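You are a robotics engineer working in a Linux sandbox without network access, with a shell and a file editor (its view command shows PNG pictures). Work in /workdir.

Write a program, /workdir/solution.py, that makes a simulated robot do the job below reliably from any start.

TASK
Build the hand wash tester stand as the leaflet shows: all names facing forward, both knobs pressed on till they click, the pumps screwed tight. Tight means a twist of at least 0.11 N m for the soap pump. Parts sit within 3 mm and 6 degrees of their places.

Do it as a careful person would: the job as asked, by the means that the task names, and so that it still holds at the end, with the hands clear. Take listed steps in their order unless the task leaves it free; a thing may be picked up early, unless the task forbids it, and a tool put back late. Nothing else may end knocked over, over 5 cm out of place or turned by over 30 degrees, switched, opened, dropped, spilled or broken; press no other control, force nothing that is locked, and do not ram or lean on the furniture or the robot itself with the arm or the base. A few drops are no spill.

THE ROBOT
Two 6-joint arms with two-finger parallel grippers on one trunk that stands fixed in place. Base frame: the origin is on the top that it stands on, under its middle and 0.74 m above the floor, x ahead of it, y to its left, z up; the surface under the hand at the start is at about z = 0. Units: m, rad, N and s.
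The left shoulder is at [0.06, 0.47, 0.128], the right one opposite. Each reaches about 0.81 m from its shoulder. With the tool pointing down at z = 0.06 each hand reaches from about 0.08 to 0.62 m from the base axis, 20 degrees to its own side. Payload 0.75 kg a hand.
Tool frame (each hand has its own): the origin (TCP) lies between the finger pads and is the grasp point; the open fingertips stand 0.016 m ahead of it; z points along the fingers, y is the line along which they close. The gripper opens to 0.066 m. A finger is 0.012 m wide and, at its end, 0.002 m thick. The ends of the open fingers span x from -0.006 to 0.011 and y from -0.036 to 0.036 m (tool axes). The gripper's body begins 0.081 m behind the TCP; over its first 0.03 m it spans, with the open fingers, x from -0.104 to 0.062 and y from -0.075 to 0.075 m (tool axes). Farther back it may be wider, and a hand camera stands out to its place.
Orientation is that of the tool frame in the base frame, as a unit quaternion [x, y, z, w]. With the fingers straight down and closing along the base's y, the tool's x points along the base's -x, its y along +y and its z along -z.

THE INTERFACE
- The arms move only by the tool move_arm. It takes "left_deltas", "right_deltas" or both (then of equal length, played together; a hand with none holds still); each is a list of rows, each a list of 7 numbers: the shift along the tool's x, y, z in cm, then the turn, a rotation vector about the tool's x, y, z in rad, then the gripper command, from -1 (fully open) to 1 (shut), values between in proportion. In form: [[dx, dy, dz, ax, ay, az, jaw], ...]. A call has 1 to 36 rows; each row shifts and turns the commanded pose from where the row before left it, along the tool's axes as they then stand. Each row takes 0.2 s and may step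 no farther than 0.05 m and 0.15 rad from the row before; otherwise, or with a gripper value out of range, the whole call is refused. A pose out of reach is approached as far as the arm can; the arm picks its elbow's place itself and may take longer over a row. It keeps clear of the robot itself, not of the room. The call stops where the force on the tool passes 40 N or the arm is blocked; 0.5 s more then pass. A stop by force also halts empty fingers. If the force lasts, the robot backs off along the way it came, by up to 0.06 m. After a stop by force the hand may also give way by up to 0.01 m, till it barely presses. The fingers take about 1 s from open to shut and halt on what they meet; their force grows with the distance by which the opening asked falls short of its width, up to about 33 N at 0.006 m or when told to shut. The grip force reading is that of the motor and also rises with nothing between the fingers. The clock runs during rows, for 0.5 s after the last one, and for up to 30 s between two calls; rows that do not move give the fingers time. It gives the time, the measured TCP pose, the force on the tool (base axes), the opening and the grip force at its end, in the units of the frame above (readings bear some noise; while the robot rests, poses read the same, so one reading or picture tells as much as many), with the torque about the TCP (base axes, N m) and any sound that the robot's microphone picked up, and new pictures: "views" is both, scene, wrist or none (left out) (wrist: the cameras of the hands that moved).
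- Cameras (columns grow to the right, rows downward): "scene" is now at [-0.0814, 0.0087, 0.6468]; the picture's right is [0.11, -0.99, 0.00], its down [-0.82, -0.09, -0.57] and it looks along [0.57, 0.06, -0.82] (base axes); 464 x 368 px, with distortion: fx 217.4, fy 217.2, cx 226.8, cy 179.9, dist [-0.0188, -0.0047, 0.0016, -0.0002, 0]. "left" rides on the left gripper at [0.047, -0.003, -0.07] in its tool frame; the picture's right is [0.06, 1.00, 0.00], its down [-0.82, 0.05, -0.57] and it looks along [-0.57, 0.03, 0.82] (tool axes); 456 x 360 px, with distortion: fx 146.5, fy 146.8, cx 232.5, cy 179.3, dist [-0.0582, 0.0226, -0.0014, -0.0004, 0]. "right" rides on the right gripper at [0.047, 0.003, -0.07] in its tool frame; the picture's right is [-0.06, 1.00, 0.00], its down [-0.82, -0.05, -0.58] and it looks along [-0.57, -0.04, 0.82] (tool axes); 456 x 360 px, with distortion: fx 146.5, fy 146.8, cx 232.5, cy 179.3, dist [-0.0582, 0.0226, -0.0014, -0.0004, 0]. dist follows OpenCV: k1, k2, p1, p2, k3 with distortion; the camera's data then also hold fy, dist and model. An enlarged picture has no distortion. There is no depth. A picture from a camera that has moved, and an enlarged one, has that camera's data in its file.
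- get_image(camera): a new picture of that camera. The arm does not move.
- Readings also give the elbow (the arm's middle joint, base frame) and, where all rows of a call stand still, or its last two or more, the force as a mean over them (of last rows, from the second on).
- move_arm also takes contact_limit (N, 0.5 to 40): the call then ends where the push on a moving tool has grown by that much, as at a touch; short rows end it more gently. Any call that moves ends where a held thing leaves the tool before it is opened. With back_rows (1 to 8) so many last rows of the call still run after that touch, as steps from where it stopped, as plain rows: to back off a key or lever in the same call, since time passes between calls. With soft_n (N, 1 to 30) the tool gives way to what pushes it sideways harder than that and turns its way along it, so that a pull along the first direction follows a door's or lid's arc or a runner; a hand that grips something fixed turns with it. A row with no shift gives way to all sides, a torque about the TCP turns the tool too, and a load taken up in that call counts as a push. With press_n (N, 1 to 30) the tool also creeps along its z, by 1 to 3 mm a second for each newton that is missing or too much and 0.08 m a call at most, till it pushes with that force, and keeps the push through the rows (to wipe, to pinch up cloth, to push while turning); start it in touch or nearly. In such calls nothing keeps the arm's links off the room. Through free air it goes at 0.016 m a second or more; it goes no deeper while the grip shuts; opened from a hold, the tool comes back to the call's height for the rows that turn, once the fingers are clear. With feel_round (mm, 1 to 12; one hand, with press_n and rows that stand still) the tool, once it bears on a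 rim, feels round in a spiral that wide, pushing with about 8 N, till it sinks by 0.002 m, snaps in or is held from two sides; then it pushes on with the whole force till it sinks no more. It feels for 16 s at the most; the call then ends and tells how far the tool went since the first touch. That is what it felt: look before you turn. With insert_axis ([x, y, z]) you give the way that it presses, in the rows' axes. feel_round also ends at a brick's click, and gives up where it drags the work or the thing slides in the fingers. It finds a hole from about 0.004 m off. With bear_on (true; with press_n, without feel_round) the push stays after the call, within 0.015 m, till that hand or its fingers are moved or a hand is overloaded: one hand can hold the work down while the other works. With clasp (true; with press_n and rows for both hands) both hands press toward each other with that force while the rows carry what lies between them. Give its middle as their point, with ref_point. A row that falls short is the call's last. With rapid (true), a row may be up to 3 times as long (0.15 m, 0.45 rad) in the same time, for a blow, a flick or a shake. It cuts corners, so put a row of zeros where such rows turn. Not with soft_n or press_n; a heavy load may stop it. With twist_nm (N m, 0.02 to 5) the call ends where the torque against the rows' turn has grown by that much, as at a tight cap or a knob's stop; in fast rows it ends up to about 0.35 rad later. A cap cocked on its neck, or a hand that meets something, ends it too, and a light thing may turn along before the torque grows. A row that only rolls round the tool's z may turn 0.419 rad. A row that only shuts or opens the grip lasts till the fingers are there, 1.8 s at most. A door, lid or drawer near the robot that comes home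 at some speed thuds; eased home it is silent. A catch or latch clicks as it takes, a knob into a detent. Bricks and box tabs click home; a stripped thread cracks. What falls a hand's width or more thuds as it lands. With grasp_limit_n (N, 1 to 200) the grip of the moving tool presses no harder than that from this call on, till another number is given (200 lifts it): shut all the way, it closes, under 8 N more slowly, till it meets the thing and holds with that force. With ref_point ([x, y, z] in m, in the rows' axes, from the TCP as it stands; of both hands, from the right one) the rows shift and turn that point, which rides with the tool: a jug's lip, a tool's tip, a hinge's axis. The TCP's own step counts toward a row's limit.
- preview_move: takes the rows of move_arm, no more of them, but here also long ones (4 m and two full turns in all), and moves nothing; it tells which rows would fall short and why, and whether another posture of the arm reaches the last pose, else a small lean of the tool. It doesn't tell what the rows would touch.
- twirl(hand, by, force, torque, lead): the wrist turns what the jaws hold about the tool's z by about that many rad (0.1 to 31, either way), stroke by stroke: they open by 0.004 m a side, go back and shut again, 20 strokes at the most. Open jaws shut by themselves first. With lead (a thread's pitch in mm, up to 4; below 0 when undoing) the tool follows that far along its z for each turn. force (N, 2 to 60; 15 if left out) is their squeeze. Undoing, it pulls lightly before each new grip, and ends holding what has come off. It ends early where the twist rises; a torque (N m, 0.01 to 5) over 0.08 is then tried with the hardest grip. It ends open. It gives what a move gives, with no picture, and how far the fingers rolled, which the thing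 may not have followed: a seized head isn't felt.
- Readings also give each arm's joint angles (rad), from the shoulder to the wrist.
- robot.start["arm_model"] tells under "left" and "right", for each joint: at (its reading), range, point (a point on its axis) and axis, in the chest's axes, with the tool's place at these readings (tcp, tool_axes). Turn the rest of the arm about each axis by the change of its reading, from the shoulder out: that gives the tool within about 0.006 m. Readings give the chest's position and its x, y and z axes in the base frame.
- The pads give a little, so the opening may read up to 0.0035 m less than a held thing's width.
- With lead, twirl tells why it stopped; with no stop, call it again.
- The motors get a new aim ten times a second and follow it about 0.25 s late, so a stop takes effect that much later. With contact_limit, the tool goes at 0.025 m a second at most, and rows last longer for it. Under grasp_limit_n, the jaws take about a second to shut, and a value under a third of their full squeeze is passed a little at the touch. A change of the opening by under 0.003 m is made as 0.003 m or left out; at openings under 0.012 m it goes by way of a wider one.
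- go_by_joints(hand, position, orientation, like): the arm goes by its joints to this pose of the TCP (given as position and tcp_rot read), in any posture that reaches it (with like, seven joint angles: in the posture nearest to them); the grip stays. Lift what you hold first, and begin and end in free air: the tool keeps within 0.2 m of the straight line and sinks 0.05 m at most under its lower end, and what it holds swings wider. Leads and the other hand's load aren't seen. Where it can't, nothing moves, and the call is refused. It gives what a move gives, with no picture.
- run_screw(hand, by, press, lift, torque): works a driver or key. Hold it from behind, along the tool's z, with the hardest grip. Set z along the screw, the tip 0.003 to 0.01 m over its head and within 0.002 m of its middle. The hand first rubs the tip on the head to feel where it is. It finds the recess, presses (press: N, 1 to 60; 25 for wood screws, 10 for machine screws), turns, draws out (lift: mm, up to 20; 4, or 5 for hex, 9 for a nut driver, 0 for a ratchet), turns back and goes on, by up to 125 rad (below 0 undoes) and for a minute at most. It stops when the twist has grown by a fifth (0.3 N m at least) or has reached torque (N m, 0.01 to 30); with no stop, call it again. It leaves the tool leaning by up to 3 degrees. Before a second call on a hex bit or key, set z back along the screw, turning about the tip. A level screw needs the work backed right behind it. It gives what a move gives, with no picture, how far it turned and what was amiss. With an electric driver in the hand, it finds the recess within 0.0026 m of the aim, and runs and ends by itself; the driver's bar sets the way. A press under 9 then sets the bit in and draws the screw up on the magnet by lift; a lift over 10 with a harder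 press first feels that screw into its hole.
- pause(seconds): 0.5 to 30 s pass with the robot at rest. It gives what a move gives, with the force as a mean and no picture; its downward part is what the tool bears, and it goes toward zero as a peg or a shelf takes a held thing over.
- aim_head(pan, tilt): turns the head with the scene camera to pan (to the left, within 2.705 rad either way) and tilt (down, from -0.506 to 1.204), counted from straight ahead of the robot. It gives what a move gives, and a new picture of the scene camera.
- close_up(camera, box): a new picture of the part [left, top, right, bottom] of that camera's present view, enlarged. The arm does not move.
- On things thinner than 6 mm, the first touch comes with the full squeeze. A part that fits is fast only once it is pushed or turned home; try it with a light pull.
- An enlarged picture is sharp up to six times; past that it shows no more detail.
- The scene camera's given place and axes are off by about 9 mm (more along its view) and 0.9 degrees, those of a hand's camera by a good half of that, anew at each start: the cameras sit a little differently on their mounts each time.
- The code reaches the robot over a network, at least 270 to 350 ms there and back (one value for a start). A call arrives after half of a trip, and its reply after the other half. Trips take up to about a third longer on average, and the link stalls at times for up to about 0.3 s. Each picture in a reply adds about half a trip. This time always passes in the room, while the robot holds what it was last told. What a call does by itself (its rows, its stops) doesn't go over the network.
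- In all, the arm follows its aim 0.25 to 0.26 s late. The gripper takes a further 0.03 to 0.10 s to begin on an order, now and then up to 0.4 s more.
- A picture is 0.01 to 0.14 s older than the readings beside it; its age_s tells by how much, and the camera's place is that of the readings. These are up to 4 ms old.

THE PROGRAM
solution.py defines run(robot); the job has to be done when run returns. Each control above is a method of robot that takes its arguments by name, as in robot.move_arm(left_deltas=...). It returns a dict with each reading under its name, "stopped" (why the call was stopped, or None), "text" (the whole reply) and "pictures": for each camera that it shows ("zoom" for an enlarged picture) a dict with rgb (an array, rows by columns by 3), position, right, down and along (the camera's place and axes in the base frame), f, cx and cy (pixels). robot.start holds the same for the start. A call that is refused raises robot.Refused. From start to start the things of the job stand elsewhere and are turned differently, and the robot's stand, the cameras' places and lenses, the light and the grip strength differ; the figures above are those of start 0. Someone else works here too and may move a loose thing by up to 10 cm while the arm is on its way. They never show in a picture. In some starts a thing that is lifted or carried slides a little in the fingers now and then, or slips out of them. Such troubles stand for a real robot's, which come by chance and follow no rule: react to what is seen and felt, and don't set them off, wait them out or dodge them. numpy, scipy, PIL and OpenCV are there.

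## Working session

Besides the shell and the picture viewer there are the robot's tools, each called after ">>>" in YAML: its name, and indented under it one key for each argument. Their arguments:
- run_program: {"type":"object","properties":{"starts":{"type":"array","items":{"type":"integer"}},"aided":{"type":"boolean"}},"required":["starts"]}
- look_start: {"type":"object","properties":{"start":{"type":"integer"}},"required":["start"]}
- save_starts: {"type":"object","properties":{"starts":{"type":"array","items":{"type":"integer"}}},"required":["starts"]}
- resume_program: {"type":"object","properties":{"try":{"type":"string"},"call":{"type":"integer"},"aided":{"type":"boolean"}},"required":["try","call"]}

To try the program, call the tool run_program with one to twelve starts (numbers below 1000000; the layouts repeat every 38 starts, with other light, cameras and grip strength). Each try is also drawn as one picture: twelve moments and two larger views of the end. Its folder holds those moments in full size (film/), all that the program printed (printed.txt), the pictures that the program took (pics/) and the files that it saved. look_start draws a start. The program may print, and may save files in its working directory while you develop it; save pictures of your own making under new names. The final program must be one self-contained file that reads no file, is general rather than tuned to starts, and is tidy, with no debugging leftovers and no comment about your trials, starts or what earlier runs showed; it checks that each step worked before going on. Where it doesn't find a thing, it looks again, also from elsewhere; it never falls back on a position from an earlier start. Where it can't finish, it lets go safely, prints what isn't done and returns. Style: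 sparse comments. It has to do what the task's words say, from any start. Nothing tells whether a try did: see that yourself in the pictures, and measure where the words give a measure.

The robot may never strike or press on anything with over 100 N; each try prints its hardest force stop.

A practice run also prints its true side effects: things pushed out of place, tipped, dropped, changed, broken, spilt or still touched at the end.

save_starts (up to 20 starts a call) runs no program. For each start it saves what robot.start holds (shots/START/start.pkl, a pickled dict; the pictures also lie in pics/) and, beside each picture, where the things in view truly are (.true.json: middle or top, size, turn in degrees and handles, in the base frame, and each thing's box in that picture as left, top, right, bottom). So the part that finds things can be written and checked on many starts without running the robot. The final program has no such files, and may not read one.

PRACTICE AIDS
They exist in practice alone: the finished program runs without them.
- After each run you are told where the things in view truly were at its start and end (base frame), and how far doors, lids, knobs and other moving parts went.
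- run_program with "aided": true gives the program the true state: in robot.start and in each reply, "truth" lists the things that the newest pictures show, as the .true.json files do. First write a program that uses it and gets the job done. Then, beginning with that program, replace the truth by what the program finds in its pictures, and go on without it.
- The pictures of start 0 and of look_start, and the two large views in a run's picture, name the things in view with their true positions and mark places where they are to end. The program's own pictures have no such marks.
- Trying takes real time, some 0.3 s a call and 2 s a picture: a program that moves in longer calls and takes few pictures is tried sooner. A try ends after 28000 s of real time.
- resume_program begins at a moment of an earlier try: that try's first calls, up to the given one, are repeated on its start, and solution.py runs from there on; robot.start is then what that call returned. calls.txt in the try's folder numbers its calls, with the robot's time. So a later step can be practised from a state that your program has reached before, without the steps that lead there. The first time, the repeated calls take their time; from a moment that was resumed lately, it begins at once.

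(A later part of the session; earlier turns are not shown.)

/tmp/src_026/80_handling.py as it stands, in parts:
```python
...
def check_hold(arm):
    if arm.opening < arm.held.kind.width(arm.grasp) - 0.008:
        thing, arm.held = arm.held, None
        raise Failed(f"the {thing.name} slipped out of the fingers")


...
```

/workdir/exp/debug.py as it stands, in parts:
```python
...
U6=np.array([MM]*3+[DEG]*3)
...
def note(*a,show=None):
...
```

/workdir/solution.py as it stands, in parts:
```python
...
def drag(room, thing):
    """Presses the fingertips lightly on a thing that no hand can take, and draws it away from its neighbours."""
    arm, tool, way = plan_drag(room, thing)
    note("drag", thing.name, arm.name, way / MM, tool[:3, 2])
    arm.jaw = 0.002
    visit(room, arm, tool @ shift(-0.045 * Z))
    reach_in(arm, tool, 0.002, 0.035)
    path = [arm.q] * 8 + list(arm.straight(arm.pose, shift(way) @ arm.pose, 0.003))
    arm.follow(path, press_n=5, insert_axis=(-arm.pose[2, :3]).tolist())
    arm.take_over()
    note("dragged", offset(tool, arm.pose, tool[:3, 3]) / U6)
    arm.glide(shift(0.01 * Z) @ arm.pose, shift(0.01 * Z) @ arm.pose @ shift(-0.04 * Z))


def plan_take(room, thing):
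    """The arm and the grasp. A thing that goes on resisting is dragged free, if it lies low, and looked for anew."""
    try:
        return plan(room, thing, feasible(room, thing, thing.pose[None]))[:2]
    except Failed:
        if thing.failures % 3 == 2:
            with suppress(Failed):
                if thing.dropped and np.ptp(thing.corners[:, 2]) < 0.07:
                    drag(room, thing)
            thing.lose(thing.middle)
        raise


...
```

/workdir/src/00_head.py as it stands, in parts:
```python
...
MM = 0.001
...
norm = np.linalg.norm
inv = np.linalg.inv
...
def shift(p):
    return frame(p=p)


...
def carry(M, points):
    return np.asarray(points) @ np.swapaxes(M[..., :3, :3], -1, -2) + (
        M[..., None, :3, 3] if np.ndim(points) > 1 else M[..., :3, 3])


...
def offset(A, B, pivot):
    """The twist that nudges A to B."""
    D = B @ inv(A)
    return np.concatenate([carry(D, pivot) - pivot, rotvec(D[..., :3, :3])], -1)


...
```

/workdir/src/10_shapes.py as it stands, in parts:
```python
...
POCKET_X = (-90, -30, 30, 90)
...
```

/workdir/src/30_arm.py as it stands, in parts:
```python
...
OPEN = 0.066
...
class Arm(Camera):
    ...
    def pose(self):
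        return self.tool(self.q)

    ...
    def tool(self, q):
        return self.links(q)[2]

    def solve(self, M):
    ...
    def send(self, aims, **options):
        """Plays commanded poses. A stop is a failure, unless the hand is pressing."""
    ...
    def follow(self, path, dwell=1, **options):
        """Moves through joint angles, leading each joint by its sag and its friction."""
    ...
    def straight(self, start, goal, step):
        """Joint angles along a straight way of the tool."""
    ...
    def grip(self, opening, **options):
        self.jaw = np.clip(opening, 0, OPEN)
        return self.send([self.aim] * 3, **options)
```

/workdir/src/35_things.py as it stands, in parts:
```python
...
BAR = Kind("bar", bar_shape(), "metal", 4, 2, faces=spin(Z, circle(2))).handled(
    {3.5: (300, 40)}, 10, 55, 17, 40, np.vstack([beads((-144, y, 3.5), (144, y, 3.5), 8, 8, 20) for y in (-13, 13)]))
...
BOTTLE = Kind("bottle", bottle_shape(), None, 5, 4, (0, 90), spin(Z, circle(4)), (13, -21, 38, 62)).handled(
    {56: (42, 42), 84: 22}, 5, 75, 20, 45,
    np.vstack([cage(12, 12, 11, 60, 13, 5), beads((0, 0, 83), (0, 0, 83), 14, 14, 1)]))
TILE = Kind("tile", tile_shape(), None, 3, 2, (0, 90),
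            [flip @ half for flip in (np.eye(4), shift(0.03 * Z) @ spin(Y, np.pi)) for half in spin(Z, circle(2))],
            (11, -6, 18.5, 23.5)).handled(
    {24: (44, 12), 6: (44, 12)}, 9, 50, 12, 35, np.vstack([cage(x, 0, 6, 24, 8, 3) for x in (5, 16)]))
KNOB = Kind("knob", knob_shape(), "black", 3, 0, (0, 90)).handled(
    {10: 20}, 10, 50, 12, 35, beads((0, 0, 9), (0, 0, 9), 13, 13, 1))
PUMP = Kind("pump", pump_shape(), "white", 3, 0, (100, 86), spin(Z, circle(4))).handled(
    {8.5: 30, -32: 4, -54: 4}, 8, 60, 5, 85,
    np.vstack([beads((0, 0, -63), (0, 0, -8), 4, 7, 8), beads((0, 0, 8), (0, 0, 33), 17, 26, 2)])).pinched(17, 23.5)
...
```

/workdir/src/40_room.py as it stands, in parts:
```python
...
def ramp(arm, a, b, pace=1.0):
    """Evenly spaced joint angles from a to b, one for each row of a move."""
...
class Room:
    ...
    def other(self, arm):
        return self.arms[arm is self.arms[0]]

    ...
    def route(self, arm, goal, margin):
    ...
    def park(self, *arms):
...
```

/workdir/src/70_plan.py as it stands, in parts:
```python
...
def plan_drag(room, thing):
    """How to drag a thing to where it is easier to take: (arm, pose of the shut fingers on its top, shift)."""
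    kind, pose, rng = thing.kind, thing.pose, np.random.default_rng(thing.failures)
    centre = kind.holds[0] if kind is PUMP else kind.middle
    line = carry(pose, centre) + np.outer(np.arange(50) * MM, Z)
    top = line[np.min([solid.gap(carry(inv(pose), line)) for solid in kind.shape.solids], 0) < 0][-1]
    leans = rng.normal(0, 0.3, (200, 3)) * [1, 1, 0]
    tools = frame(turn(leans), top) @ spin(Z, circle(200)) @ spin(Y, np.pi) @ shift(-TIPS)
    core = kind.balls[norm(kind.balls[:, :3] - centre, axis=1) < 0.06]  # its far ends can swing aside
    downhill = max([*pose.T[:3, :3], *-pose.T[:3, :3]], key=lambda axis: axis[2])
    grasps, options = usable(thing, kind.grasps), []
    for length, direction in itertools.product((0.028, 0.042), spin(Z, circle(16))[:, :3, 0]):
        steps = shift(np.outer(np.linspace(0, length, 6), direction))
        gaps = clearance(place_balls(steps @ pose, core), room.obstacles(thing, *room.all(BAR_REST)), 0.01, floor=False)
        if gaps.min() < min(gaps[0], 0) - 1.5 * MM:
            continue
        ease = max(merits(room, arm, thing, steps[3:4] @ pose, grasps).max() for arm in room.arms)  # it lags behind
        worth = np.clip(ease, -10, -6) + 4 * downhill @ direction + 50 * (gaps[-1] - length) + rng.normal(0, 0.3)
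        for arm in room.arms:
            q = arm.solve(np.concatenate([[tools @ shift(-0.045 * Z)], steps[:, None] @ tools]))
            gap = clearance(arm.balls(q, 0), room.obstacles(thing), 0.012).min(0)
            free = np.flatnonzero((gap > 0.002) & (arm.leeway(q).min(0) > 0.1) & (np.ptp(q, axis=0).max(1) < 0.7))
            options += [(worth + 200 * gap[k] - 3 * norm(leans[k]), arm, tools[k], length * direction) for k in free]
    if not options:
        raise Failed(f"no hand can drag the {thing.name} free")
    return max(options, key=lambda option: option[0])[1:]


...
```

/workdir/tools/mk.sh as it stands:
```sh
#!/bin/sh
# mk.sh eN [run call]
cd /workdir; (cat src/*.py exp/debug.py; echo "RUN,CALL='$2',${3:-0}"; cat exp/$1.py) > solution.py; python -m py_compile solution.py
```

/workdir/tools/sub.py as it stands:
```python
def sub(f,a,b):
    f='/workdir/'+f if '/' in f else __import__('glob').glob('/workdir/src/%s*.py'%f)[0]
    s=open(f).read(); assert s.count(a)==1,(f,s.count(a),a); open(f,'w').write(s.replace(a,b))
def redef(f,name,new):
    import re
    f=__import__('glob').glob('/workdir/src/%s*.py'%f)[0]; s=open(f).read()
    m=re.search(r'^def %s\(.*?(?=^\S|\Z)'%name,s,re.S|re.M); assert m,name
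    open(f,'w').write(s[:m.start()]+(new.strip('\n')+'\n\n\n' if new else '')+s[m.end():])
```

View /workdir/view/a.png

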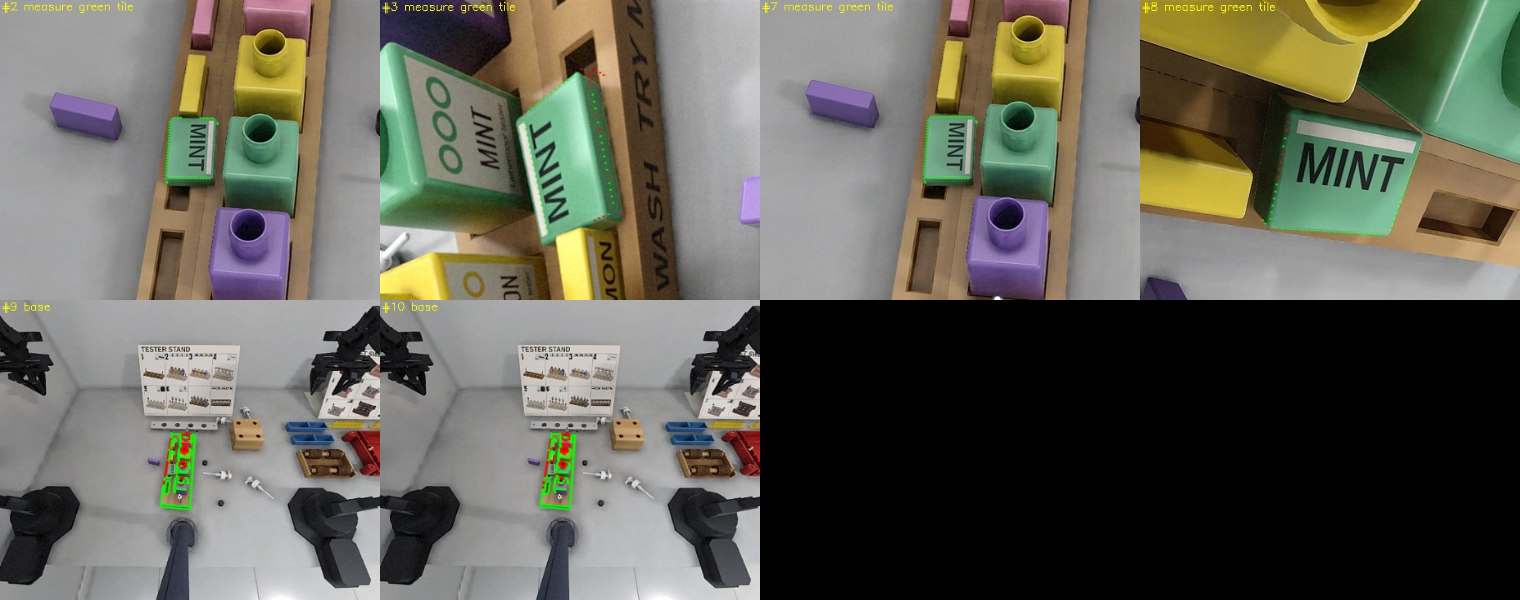

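```bash
cd /workdir && python - <<'E'
exec(open('/workdir/tools/sub.py').read())
sub('70','''itertools.product((0.028, 0.042), spin''','''itertools.product((0.025, 0.04), spin''')
sub('70','''steps[3:4] @ pose, grasps).max() for arm in room.arms)  # it lags behind''','''steps[4:5] @ pose, grasps).max() for arm in room.arms)''')
sub('80','''    path = [arm.q] * 8 + list(arm.straight(arm.pose, shift(way) @ arm.pose, 0.003))
    arm.follow(path, press_n=5, insert_axis=(-arm.pose[2, :3]).tolist())
''','''    for share in (0, 1, 1):  # press first; the soft arm then lags behind
        left = share * (way + (tool - arm.pose)[:3, 3] * [1, 1, 0])
        arm.send(shift(np.linspace(0, left, 10)) @ arm.aim, press_n=5, insert_axis=(-arm.pose[2, :3]).tolist())
        note("  drag", offset(tool, arm.pose, tool[:3, 3]) / U6)
''')
sub('80','''        if thing.failures % 3 == 2:
''','''        if thing.failures > 1:
''')
E
tools/mk.sh e18 051_start503 70
```

```text
(no output)
```

>>> resume_program:
  try: "050_start503"
  call: 263
  aided: true

```text
start 503: the program ran to its end; ended at 905 s after 90 calls; force stops 0; side effects: none; picture: runs/056_start503/film.png
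truly, at the start (base frame, m): tester base middle [0.241, 0.015, 0.048], turned 175.0 degrees; pink tester bottle middle [0.506, 0.394, 0.047], turned -93.0 degrees; pink scent tile middle [0.246, 0.355, 0.015], turned 159.0 degrees; yellow tester bottle middle [0.359, 0.204, 0.047], turned -15.0 degrees; yellow scent tile middle [0.523, 0.264, 0.015], turned 40.0 degrees; green tester bottle middle [0.284, 0.218, 0.047], turned -94.0 degrees; green scent tile middle [0.176, 0.15, 0.015], turned 1.0 degrees; purple tester bottle middle [0.157, 0.355, 0.047], turned -55.0 degrees; purple scent tile middle [0.265, 0.119, 0.015], turned 76.0 degrees; locking bar middle [0.453, 0.002, 0.015], turned -91.0 degrees; soap pump middle [0.153, -0.274, 0.019], turned 80.0 degrees; soap pump middle [0.47, -0.197, 0.019], turned 107.0 degrees; soap pump middle [0.215, -0.126, 0.019], turned -51.0 degrees; soap pump middle [0.519, -0.294, 0.019], turned 45.0 degrees; locking knob middle [0.265, -0.084, 0.009], turned 125.0 degrees; locking knob middle [0.105, -0.132, 0.009], turned 12.0 degrees
truly, at the end (base frame, m): tester base middle [0.241, 0.015, 0.048], turned 175.0 degrees; pink tester bottle middle [0.329, -0.008, 0.055], turned 175.0 degrees; pink scent tile middle [0.334, 0.042, 0.031], turned 175.0 degrees; yellow tester bottle middle [0.269, -0.004, 0.055], turned 175.0 degrees; yellow scent tile middle [0.274, 0.047, 0.031], turned 175.0 degrees; green tester bottle middle [0.21, 0.001, 0.055], turned 175.0 degrees; green scent tile middle [0.214, 0.052, 0.031], turned 176.0 degrees; purple tester bottle middle [0.15, 0.006, 0.055], turned 175.0 degrees; purple scent tile middle [0.265, 0.119, 0.015], turned 76.0 degrees; locking bar middle [0.453, 0.002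, 0.015], turned -91.0 degrees; soap pump middle [0.153, -0.274, 0.019], turned 80.0 degrees; soap pump middle [0.47, -0.197, 0.019], turned 107.0 degrees; soap pump middle [0.215, -0.126, 0.019], turned -51.0 degrees; soap pump middle [0.519, -0.294, 0.019], turned 45.0 degrees; locking knob middle [0.265, -0.084, 0.009], turned 125.0 degrees; locking knob middle [0.105, -0.132, 0.009], turned 12.0 degrees
no hand can move the green tile
no hand can move the green tile
no hand can move the green tile
```

```bash
cd /workdir && cut -c1-200 runs/056_start503/debug.txt | grep -v "face \|CHECKP"; tools/mk.sh e18 051_start513 70
```

```text
[75 679s]#1 base 0.847 453 [ 0.11 -1.43  0.92 -0.04  0.02  0.21] [0.56 0.2  0.99 0.28 0.28 0.13]
[81 679s] spot green tile [(1.0, 0), (1.0, 0), (1.0, 0)]
[82 679s]#2 measure green tile 1.0 0.556 [-0.09  0.11  0.05  0.   -0.02  0.2 ]
[84 706s] decided green tile False [0.5, 0.89, 0.89, 0.89] [222.19  47.01  33.7 ] [ 0.  1. -0.]
[84 706s]#3 measure green tile 0.895 0.579 [0.13 0.17 0.19 0.   0.   0.01]
[84 706s] FAILED no hand can move the green tile (array([222.32,  47.19,  33.9 ]), array([-1.  ,  0.  , -0.01,  0.01,  0.  , -1.  , -0.  , -1.  , -0.  ])) False [1.5 0.  0.  0. ]
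[90 719s]#4 base 0.881 422 [ 0.01 -0.05  0.16 -0.01  0.01 -0.  ] [0.57 0.21 0.99 0.28 0.27 0.14]
[90 719s] FAILED no hand can move the green tile (array([222.32,  47.19,  33.9 ]), array([-1.  ,  0.  , -0.01,  0.01,  0.  , -1.  , -0.  , -1.  , -0.  ])) False [1.5 0.  0.  0. ]
[93 722s]#5 base 0.875 419 [-0.   -0.03 -0.02 -0.01 -0.    0.01] [0.57 0.21 1.   0.28 0.27 0.14]
[93 722s] drag green tile left [-25.   0.   0.] [ 0.01 -0.16 -0.99]
[96 738s] at grasp [-1.26 -0.16  3.31 -0.23 -0.2  -0.08]
[97 740s]   drag [ 0.8  -5.05  1.53 -1.6  -0.68  0.08]
[98 743s]   drag [-11.98   1.77   1.07  -1.55  -1.1    0.94]
[99 746s]   drag [-22.78   1.07   0.85  -1.29  -1.22   1.19]
[100 747s] dragged [-22.97   0.98   0.94  -1.28  -1.34   1.2 ]
[101 750s] FAILED no hand can move the green tile None False [1.5 0.  0.  0. ]
[107 762s]#6 base 0.845 425 [-0.06 -0.    0.03 -0.02  0.01  0.  ] [0.56 0.21 0.99 0.28 0.27 0.14]
[113 762s] spot green tile [(0.92, 0), (0.82, 0), (0.79, 0)]
[114 762s]#7 measure green tile 0.974 0.622 [ 0.05 -0.05  0.08  0.   -0.02  0.05]
[116 792s] decided green tile False [0.55, 0.58, 0.72, 0.87] [207.04  41.81  34.04] [0. 1. 0.]
[116 792s]#8 measure green tile 0.971 0.544 [-0.2   0.11 -0.23  0.    0.01  0.04]
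[116 792s] detour -15.78 224
[116 792s] take green tile left [0.21 0.04 0.03] [ 0. -0. -1.]
[119 807s]#9 measure green tile 1.0 0.632 [ 1.47  0.12  0.58  0.01  0.06 -0.02]
[121 813s] at grasp [-2.32 -2.36  1.32 -0.22 -0.09  0.02]
[122 815s] gripped green tile 42.9 27.3
[124 818s]#10 held green tile 0.839 47 [-0.83 -0.34  0.12  0.02  0.01 -0.03]
[124 818s] detour -9.785 176
[124 818s] stage [0.19 0.2  0.01]
[127 831s]#11 held green tile 1.0 56 [-0.32 -0.06  0.45  0.01  0.02 -0.01]
[133 841s]#12 measure green tile 1.0 1.0 [ 0.46 -0.44 -0.04 -0.02 -0.01  0.75]
[135 850s]#13 base 0.873 439 [ 0.03  0.1   0.07  0.    0.01 -0.01] [0.56 0.2  0.99 0.28 0.27 0.14]
[136 850s]#14 measure green tile 1.0 1.0 [-0.14 -0.42 -0.13  0.    0.    0.07]
[136 850s] take green tile left [0.2  0.19 0.01] [-0.44  0.24 -0.87]
[138 855s]#15 measure green tile 1.0 1.0 [-0.5  -0.21  0.02  0.01 -0.   -0.12]
[140 861s] at grasp [ 1.42 -0.71  1.03 -0.07 -0.22  0.15]
[141 863s] gripped green tile 43.0 26.9
[143 865s]#16 held green tile 1.0 58 [-1.35 -0.37  0.9   0.02 -0.04 -0.06]
[143 865s] insert 0.03 [-0.07 -0.86 -0.5 ]
[145 873s]#17 held green tile 0.864 51 [ 0.41 -0.24  0.56 -0.    0.01  0.02]
[145 873s]#18 base 0.668 155 [ 0.34 -0.34  0.11  0.13 -0.19 -0.18] [0.24 0.23 0.15 0.25 0.09 0.19]
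[147 876s]#19 held green tile 0.914 53 [-0.71  0.2  -0.59  0.01  0.01 -0.03]
[147 876s]#20 base 0.66 161 [-0.5  -0.12 -0.12 -0.03  0.04  0.08] [0.27 0.23 0.16 0.25 0.08 0.2 ]
[148 879s] before [-2.27 -1.26 12.39 -0.8   0.24  0.01]
[149 883s]    >> move_arm {'press_n': 10, 'feel_round': 6} the left: [0.0014, -0.0001, -0.0111] | stopped in row 3 (left hand): SANK.
[150 884s] felt [ 1.48 -2.96 -0.08 -2.66 -1.46  0.14] 43.0
[154 889s]#21 base 0.723 290 [ 0.39 -0.11  0.56  0.24 -0.09  0.05] [0.16 0.23 0.14 0.22 0.07 0.14]
[155 889s]#22 seated green tile 0.923 0.579 [ 0.03 -0.2  -0.07 -0.    0.02  0.  ]
[157 898s]#23 base 0.86 455 [-0.22  0.11  1.53 -0.34  0.22  0.08] [0.55 0.2  0.99 0.28 0.27 0.13]
[158 898s]#24 measure green tile 0.882 0.55 [ 0.08  0.01  0.06  0.   -0.01  0.43]
[158 898s] name green tile [  0.45   0.   -10.   -10.  ]
[160 905s]#25 measure green tile 1.0 0.632 [ 0.43 -0.69 -0.3   0.03  0.06 -0.29]
[160 905s] name after green tile [  3.45   0.   -10.   -10.  ]
```

>>> resume_program:
  try: "050_start513"
  call: 331
  aided: true

```text
start 513: the program ran to its end; ended at 1151 s after 101 calls; force stops 0; side effects: none; picture: runs/057_start513/film.png
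truly, at the start (base frame, m): tester base middle [0.31, 0.059, 0.048], turned -84.0 degrees; pink tester bottle middle [0.637, 0.342, 0.047], turned 87.0 degrees; pink scent tile middle [0.099, 0.086, 0.015], turned 67.0 degrees; yellow tester bottle middle [0.151, 0.301, 0.047], turned 174.0 degrees; yellow scent tile middle [0.094, 0.168, 0.015], turned -30.0 degrees; green tester bottle middle [0.386, 0.286, 0.047], turned 102.0 degrees; green scent tile middle [0.233, 0.372, 0.015], turned 137.0 degrees; purple tester bottle middle [0.219, 0.288, 0.047], turned 128.0 degrees; purple scent tile middle [0.522, 0.431, 0.015], turned -33.0 degrees; locking bar middle [0.435, 0.051, 0.015], turned -89.0 degrees; soap pump middle [0.182, -0.22, 0.019], turned -133.0 degrees; soap pump middle [0.314, -0.205, 0.061], turned -145.0 degrees; soap pump middle [0.189, -0.337, 0.019], turned 84.0 degrees; soap pump middle [0.52, -0.272, 0.019], turned 151.0 degrees; locking knob middle [0.209, -0.057, 0.009], turned -103.0 degrees; locking knob middle [0.414, -0.301, 0.009], turned 131.0 degrees
truly, at the end (base frame, m): tester base middle [0.31, 0.059, 0.048], turned -84.0 degrees; pink tester bottle middle [0.317, 0.15, 0.055], turned -84.0 degrees; pink scent tile middle [0.266, 0.145, 0.031], turned -84.0 degrees; yellow tester bottle middle [0.323, 0.091, 0.055], turned -84.0 degrees; yellow scent tile middle [0.272, 0.085, 0.031], turned -84.0 degrees; green tester bottle middle [0.33, 0.031, 0.055], turned -84.0 degrees; green scent tile middle [0.279, 0.026, 0.031], turned -83.0 degrees; purple tester bottle middle [0.336, -0.029, 0.055], turned -84.0 degrees; purple scent tile middle [0.285, -0.034, 0.031], turned -85.0 degrees; locking bar middle [0.411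, 0.07, 0.011], turned 108.0 degrees; soap pump middle [0.182, -0.22, 0.019], turned -133.0 degrees; soap pump middle [0.314, -0.205, 0.061], turned -145.0 degrees; soap pump middle [0.189, -0.337, 0.019], turned 84.0 degrees; soap pump middle [0.52, -0.272, 0.019], turned 151.0 degrees; locking knob middle [0.209, -0.057, 0.009], turned -103.0 degrees; locking knob middle [0.414, -0.301, 0.009], turned 131.0 degrees
no hand can move the bar
no hand can move the bar
no hand can move the bar
no hand can move the bar
no hand can move the bar
the fingers missed the bar
```

```bash
cd /workdir && cut -c1-200 runs/057_start513/debug.txt | grep -v "face \|CHECKP"
```

```text
[74 834s]#1 base 0.844 472 [ 0.01 -0.14  1.15  0.12  0.17 -0.  ] [0.62 0.26 0.93 0.32 0.35 0.27]
[80 834s] spot bar [(0.72, 1), (0.59, 0), (0.52, 0)]
[81 834s]#2 measure bar 0.726 0.746 [ 0.14  0.6  -0.43  4.07  2.46  3.86]
[83 872s] decided bar True [-0.06, 0.46, 0.53] [419.75  78.05  12.69] [-0.02  0.44  0.9 ]
[83 872s]#3 measure bar 0.901 0.929 [ 0.03  0.04 -0.21 -0.14  0.27  0.01]
[83 872s] FAILED no hand can move the bar (array([419.78,  78.09,  12.48]), array([ 0.36,  0.84, -0.4 , -0.93,  0.32, -0.17, -0.02,  0.43,  0.9 ])) True [-0. -0.]
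[89 884s]#4 base 0.869 465 [ 0.05 -0.02 -0.21  0.   -0.02  0.01] [0.62 0.26 0.93 0.32 0.35 0.27]
[89 884s] FAILED no hand can move the bar (array([419.78,  78.09,  12.48]), array([ 0.36,  0.84, -0.4 , -0.93,  0.32, -0.17, -0.02,  0.43,  0.9 ])) True [-0. -0.]
[92 887s]#5 base 0.869 465 [ 0.01  0.14  0.11 -0.01  0.02 -0.02] [0.62 0.26 0.93 0.32 0.35 0.27]
[92 887s] drag bar left [-17.68 -17.68   0.  ] [-0.06  0.07 -1.  ]
[95 904s] at grasp [ 0.35 -0.58  3.86 -0.08 -0.48  0.11]
[96 906s]   drag [ 1.16 -1.79  3.29 -0.51 -0.67  0.05]
[97 909s]   drag [-15.18 -14.74  -0.5   -0.63  -0.87  -0.03]
[98 912s]   drag [-17.59 -18.36  -5.98  -1.    -1.14  -0.1 ]
[99 913s] dragged [-18.4  -18.46  -6.19  -0.91  -1.07  -0.03]
[100 916s] FAILED no hand can move the bar None True [-0. -0.]
[106 926s]#6 base 0.873 467 [-0.06 -0.06 -0.13 -0.01 -0.03  0.01] [0.61 0.26 0.93 0.32 0.36 0.27]
[112 926s] spot bar [(0.91, 1), (0.59, 0), (0.5, 0)]
[113 926s]#7 measure bar 1.0 0.74 [ 7.57  1.06 -9.52 -2.88  1.72 -1.79]
[115 965s] decided bar True [0.04, 0.39, 0.8] [419.18  74.31  13.5 ] [0.   0.52 0.85]
[115 965s]#8 measure bar 0.957 0.997 [ 0.06  0.06 -0.17 -0.34  1.6   0.07]
[115 965s] drag bar left [-17.68 -17.68   0.  ] [-0.03 -0.02 -1.  ]
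[119 989s] at grasp [-0.54  0.59  1.14 -0.27 -0.02  0.04]
[120 992s]   drag [ 1.97 -2.71  0.6  -1.13 -0.74  0.07]
[121 994s]   drag [-15.27 -13.17  -5.13  -0.56  -0.66  -0.05]
[122 997s]   drag [-16.39 -17.38  -8.1   -1.13  -1.17   0.2 ]
[123 998s] dragged [-16.79 -17.78  -8.2   -1.16  -1.06   0.19]
[124 1001s] FAILED no hand can move the bar None True [-0. -0.]
[130 1012s]#9 base 0.871 465 [ 0.08 -0.14 -0.23 -0.01 -0.02  0.01] [0.62 0.26 0.93 0.32 0.36 0.27]
[136 1012s] spot bar [(0.72, 1), (0.6, 0), (0.51, 0)]
[137 1012s]#10 measure bar 0.723 0.707 [ 2.87  0.25 -3.39 -1.06  1.29 -0.33]
[139 1051s] decided bar True [-0.05, 0.42, 0.51] [417.9   72.92  10.6 ] [0.   0.52 0.85]
[139 1051s]#11 measure bar 0.83 0.482 [ 0.49 -1.25 -0.31 -0.22 -0.46 -0.02]
[139 1051s] drag bar left [-17.68 -17.68   0.  ] [-0.1  -0.08 -0.99]
[142 1066s] at grasp [ 0.92 -0.33  3.82 -0.2  -0.3  -0.04]
[143 1068s]   drag [ 2.02 -2.03  3.65 -0.59 -0.71  0.08]
[144 1071s]   drag [-13.5  -15.49  -1.93  -0.68  -0.93  -0.06]
[145 1074s]   drag [-18.51 -17.41  -6.15  -0.52  -0.75   0.01]
[146 1075s] dragged [-18.51 -17.31  -6.55  -0.52  -0.75   0.01]
[147 1078s] FAILED no hand can move the bar None True [-0. -0.]
[153 1087s]#12 base 0.879 470 [-0.01 -0.03 -0.09  0.01 -0.01  0.  ] [0.62 0.26 0.93 0.32 0.35 0.27]
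[159 1087s] spot bar [(0.75, 1), (0.73, 1), (0.58, 0)]
[160 1087s]#13 measure bar 0.728 0.712 [-0.61  0.32  0.57  0.68  0.53  0.69]
[162 1127s] decided bar False [0.08, 0.15, 0.4] [418.65  65.72  19.21] [-0.   -0.01  1.  ]
[162 1127s]#14 measure bar 0.717 0.913 [ 0.78 -3.08  0.38 -0.12  0.17  0.06]
[162 1127s] take bar right [0.42 0.06 0.02] [-0.17  0.47 -0.87]
[164 1136s]#15 measure bar 0.576 0.849 [-0.13  6.51 -4.48  0.13  0.66  0.37]
[166 1143s] at grasp [ 2.16  0.23  3.55  0.43 -0.29 -0.07]
[167 1145s] gripped bar 0.0 22.6
[167 1145s] FAILED the fingers missed the bar (array([419.31,  69.15,  15.11]), array([-0.36, -0.93,  0.  ,  0.93, -0.36, -0.  ,  0.  ,  0.  ,  1.  ])) False [-0. -0.]
```

```bash
cd /workdir && python - <<'E'
exec(open('/workdir/tools/sub.py').read())
sub('70','''    centre = kind.holds[0] if kind is PUMP else kind.middle
''','''    centre = {PUMP: kind.holds[0], BAR: kind.middle + POCKET_X[1] * MM * X}.get(kind, kind.middle)  # collar, hole
''')
E
tools/mk.sh e18 051_start513 70
```

```text
(no output)
```

>>> resume_program:
  try: "050_start513"
  call: 331
  aided: true

```text
start 513: the program ran to its end; ended at 1038 s after 74 calls; force stops 0; side effects: none; picture: runs/058_start513/film.png
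truly, at the start (base frame, m): tester base middle [0.31, 0.059, 0.048], turned -84.0 degrees; pink tester bottle middle [0.637, 0.342, 0.047], turned 87.0 degrees; pink scent tile middle [0.099, 0.086, 0.015], turned 67.0 degrees; yellow tester bottle middle [0.151, 0.301, 0.047], turned 174.0 degrees; yellow scent tile middle [0.094, 0.168, 0.015], turned -30.0 degrees; green tester bottle middle [0.386, 0.286, 0.047], turned 102.0 degrees; green scent tile middle [0.233, 0.372, 0.015], turned 137.0 degrees; purple tester bottle middle [0.219, 0.288, 0.047], turned 128.0 degrees; purple scent tile middle [0.522, 0.431, 0.015], turned -33.0 degrees; locking bar middle [0.435, 0.051, 0.015], turned -89.0 degrees; soap pump middle [0.182, -0.22, 0.019], turned -133.0 degrees; soap pump middle [0.314, -0.205, 0.061], turned -145.0 degrees; soap pump middle [0.189, -0.337, 0.019], turned 84.0 degrees; soap pump middle [0.52, -0.272, 0.019], turned 151.0 degrees; locking knob middle [0.209, -0.057, 0.009], turned -103.0 degrees; locking knob middle [0.414, -0.301, 0.009], turned 131.0 degrees
truly, at the end (base frame, m): tester base middle [0.31, 0.06, 0.048], turned -84.0 degrees; pink tester bottle middle [0.317, 0.15, 0.055], turned -84.0 degrees; pink scent tile middle [0.265, 0.146, 0.031], turned -84.0 degrees; yellow tester bottle middle [0.323, 0.091, 0.055], turned -84.0 degrees; yellow scent tile middle [0.272, 0.086, 0.031], turned -84.0 degrees; green tester bottle middle [0.329, 0.031, 0.055], turned -84.0 degrees; green scent tile middle [0.279, 0.026, 0.031], turned -83.0 degrees; purple tester bottle middle [0.336, -0.028, 0.055], turned -84.0 degrees; purple scent tile middle [0.285, -0.033, 0.031], turned -84.0 degrees; locking bar middle [0.326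, 0.062, 0.082], turned 96.0 degrees; soap pump middle [0.182, -0.22, 0.019], turned -133.0 degrees; soap pump middle [0.314, -0.205, 0.061], turned -145.0 degrees; soap pump middle [0.189, -0.337, 0.019], turned 84.0 degrees; soap pump middle [0.52, -0.272, 0.019], turned 151.0 degrees; locking knob middle [0.209, -0.057, 0.009], turned -103.0 degrees; locking knob middle [0.414, -0.301, 0.009], turned 131.0 degrees
no hand can move the bar
no hand can move the bar
no hand can move the bar
```

```bash
cd /workdir && cut -c1-200 runs/058_start513/debug.txt | grep -v "face \|CHECKP\| base "
```

```text
[80 834s] spot bar [(0.72, 1), (0.59, 0), (0.52, 0)]
[81 834s]#2 measure bar 0.726 0.746 [ 0.13  0.6  -0.42  4.07  2.47  3.86]
[83 872s] decided bar True [-0.05, 0.47, 0.54] [419.69  77.98  12.68] [-0.02  0.43  0.9 ]
[83 872s]#3 measure bar 0.918 0.938 [ 0.02  0.08 -0.23 -0.23  0.4   0.01]
[83 872s] FAILED no hand can move the bar (array([419.71,  78.07,  12.45]), array([ 0.36,  0.85, -0.39, -0.93,  0.32, -0.16, -0.01,  0.43,  0.9 ])) True [-0. -0.]
[89 883s] FAILED no hand can move the bar (array([419.71,  78.07,  12.45]), array([ 0.36,  0.85, -0.39, -0.93,  0.32, -0.16, -0.01,  0.43,  0.9 ])) True [-0. -0.]
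[92 886s] drag bar left [ -9.57 -23.1    0.  ] [-0.03  0.05 -1.  ]
[95 901s] at grasp [-0.12 -0.63  1.43 -0.13 -0.27  0.12]
[96 904s]   drag [ 2.11 -3.04 -2.72 -0.99 -0.93  0.03]
[97 906s]   drag [ -3.   -13.77  -9.15  -0.58  -0.92   0.53]
[98 909s]   drag [ -7.58 -20.78 -10.75  -0.55  -1.07   0.84]
[99 910s] dragged [ -7.78 -21.28 -10.64  -0.64  -1.     0.85]
[100 913s] FAILED no hand can move the bar None True [-0. -0.]
[112 922s] spot bar [(0.79, 0), (0.75, 0), (0.83, 1)]
[113 922s]#7 measure bar 0.795 0.719 [ 0.07  0.16 -0.1   0.03 -0.03  0.01]
[115 961s] decided bar False [-0.01, 0.61, 0.63] [417.    59.81  13.82] [ 0.01 -0.01  1.  ]
[115 961s]#8 measure bar 0.775 0.989 [ 0.43 -1.42  0.03 -0.38  0.34 -0.06]
[115 961s] take bar left [0.42 0.06 0.01] [-0.    0.01 -1.  ]
[118 973s]#9 measure bar 0.805 0.71 [-1.02  2.27 -2.96 -0.15 -0.12  0.17]
[120 980s] at grasp [ 1.42 -0.68 -0.64 -0.17 -0.4  -0.1 ]
[121 982s] gripped bar 39.4 33.3
[123 984s]#10 held bar 0.773 126 [-0.36  0.02  2.85 -0.02  0.14 -0.17]
[123 984s] insert 0.0 [-0. -0. -1.]
[125 988s]#11 held bar 0.767 125 [-0.16  0.    0.27 -0.01  0.03 -0.06]
[127 992s]#13 held bar 0.796 129 [ 0.08 -0.03  0.1  -0.   -0.26  0.1 ]
[128 995s] before [ 0.2   0.15 12.75 -0.11  0.02 -0.24]
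[130 1000s] felt [ 0.72 -1.82  6.65 -1.12 -0.48 -0.64] 39.4
[132 1002s]#15 held bar 0.761 124 [ 0.11  0.03 -0.18 -0.01  0.21 -0.17]
[134 1005s]#17 held bar 0.768 126 [ 0.11 -0.01 -0.08 -0.01  0.22 -0.03]
[135 1009s] before [-0.69 -0.02 15.32 -0.47 -0.09 -0.09]
[136 1026s]    >> move_arm {'press_n': 10, 'feel_round': 7} the left: [-0.0001, 0.0021, -0.0104] | stopped in row 3 (left hand): SANK.
[137 1027s] felt [ 0.85  0.48 -3.19 -2.06 -1.45  0.11] 39.4
[142 1032s]#20 seated bar 0.994 0.616 [ 0.08  0.23  0.16 -0.11 -0.02 -0.08]
```

```bash
cd /workdir; rm -rf bak/src_058; cp -r src bak/src_058; cat > exp/e19.py <<'E'
# stress bench: the first carry of one part of each kind ends in a drop somewhere late on the way
_insert=insert; _run=run; TODO={}; RNG=[None]
def insert(room, arm, seat):
    thing=arm.held; rng=RNG[0]
    TODO[thing.kind]-=1
    if TODO[thing.kind]==0:
        goal=room.base.pose @ seat @ shift(thing.kind.hover * Z) @ inv(arm.grasp)
        room.park(room.other(arm))
        stops=[arm.q]+room.route(arm,arm.solve(goal),0.02)
        path=np.vstack([ramp(arm,a,b) for a,b in zip(stops,stops[1:]) if (a!=b).any()])
        away=norm((arm.tool(path)-goal)[:,:2,3],axis=1); want=rng.uniform(0.0,0.11)
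        k=int(np.argmax(away<=want+1e-4))+1
        arm.follow(path[:k]); note('INJECT',thing.name,carry(inv(room.base.pose)@arm.pose@arm.grasp,thing.kind.middle)/MM); print('INJECT',thing.name)
        arm.grip(OPEN); arm.send([arm.aim]*5); arm.grip(0); check_hold(arm)
    _insert(room,arm,seat)
def run(robot):
    RNG[0]=rng=np.random.default_rng(int(abs(robot.start['left_position'][0])*1e4)+SEED)
    TODO.update({k:int(rng.integers(1,n+1)) for k,n in ((BOTTLE,4),(TILE,4),(BAR,1),(KNOB,2),(PUMP,4))})
    _run(robot)
SEED=0
E
tools/mk.sh e19
```

```text
(no output)
```

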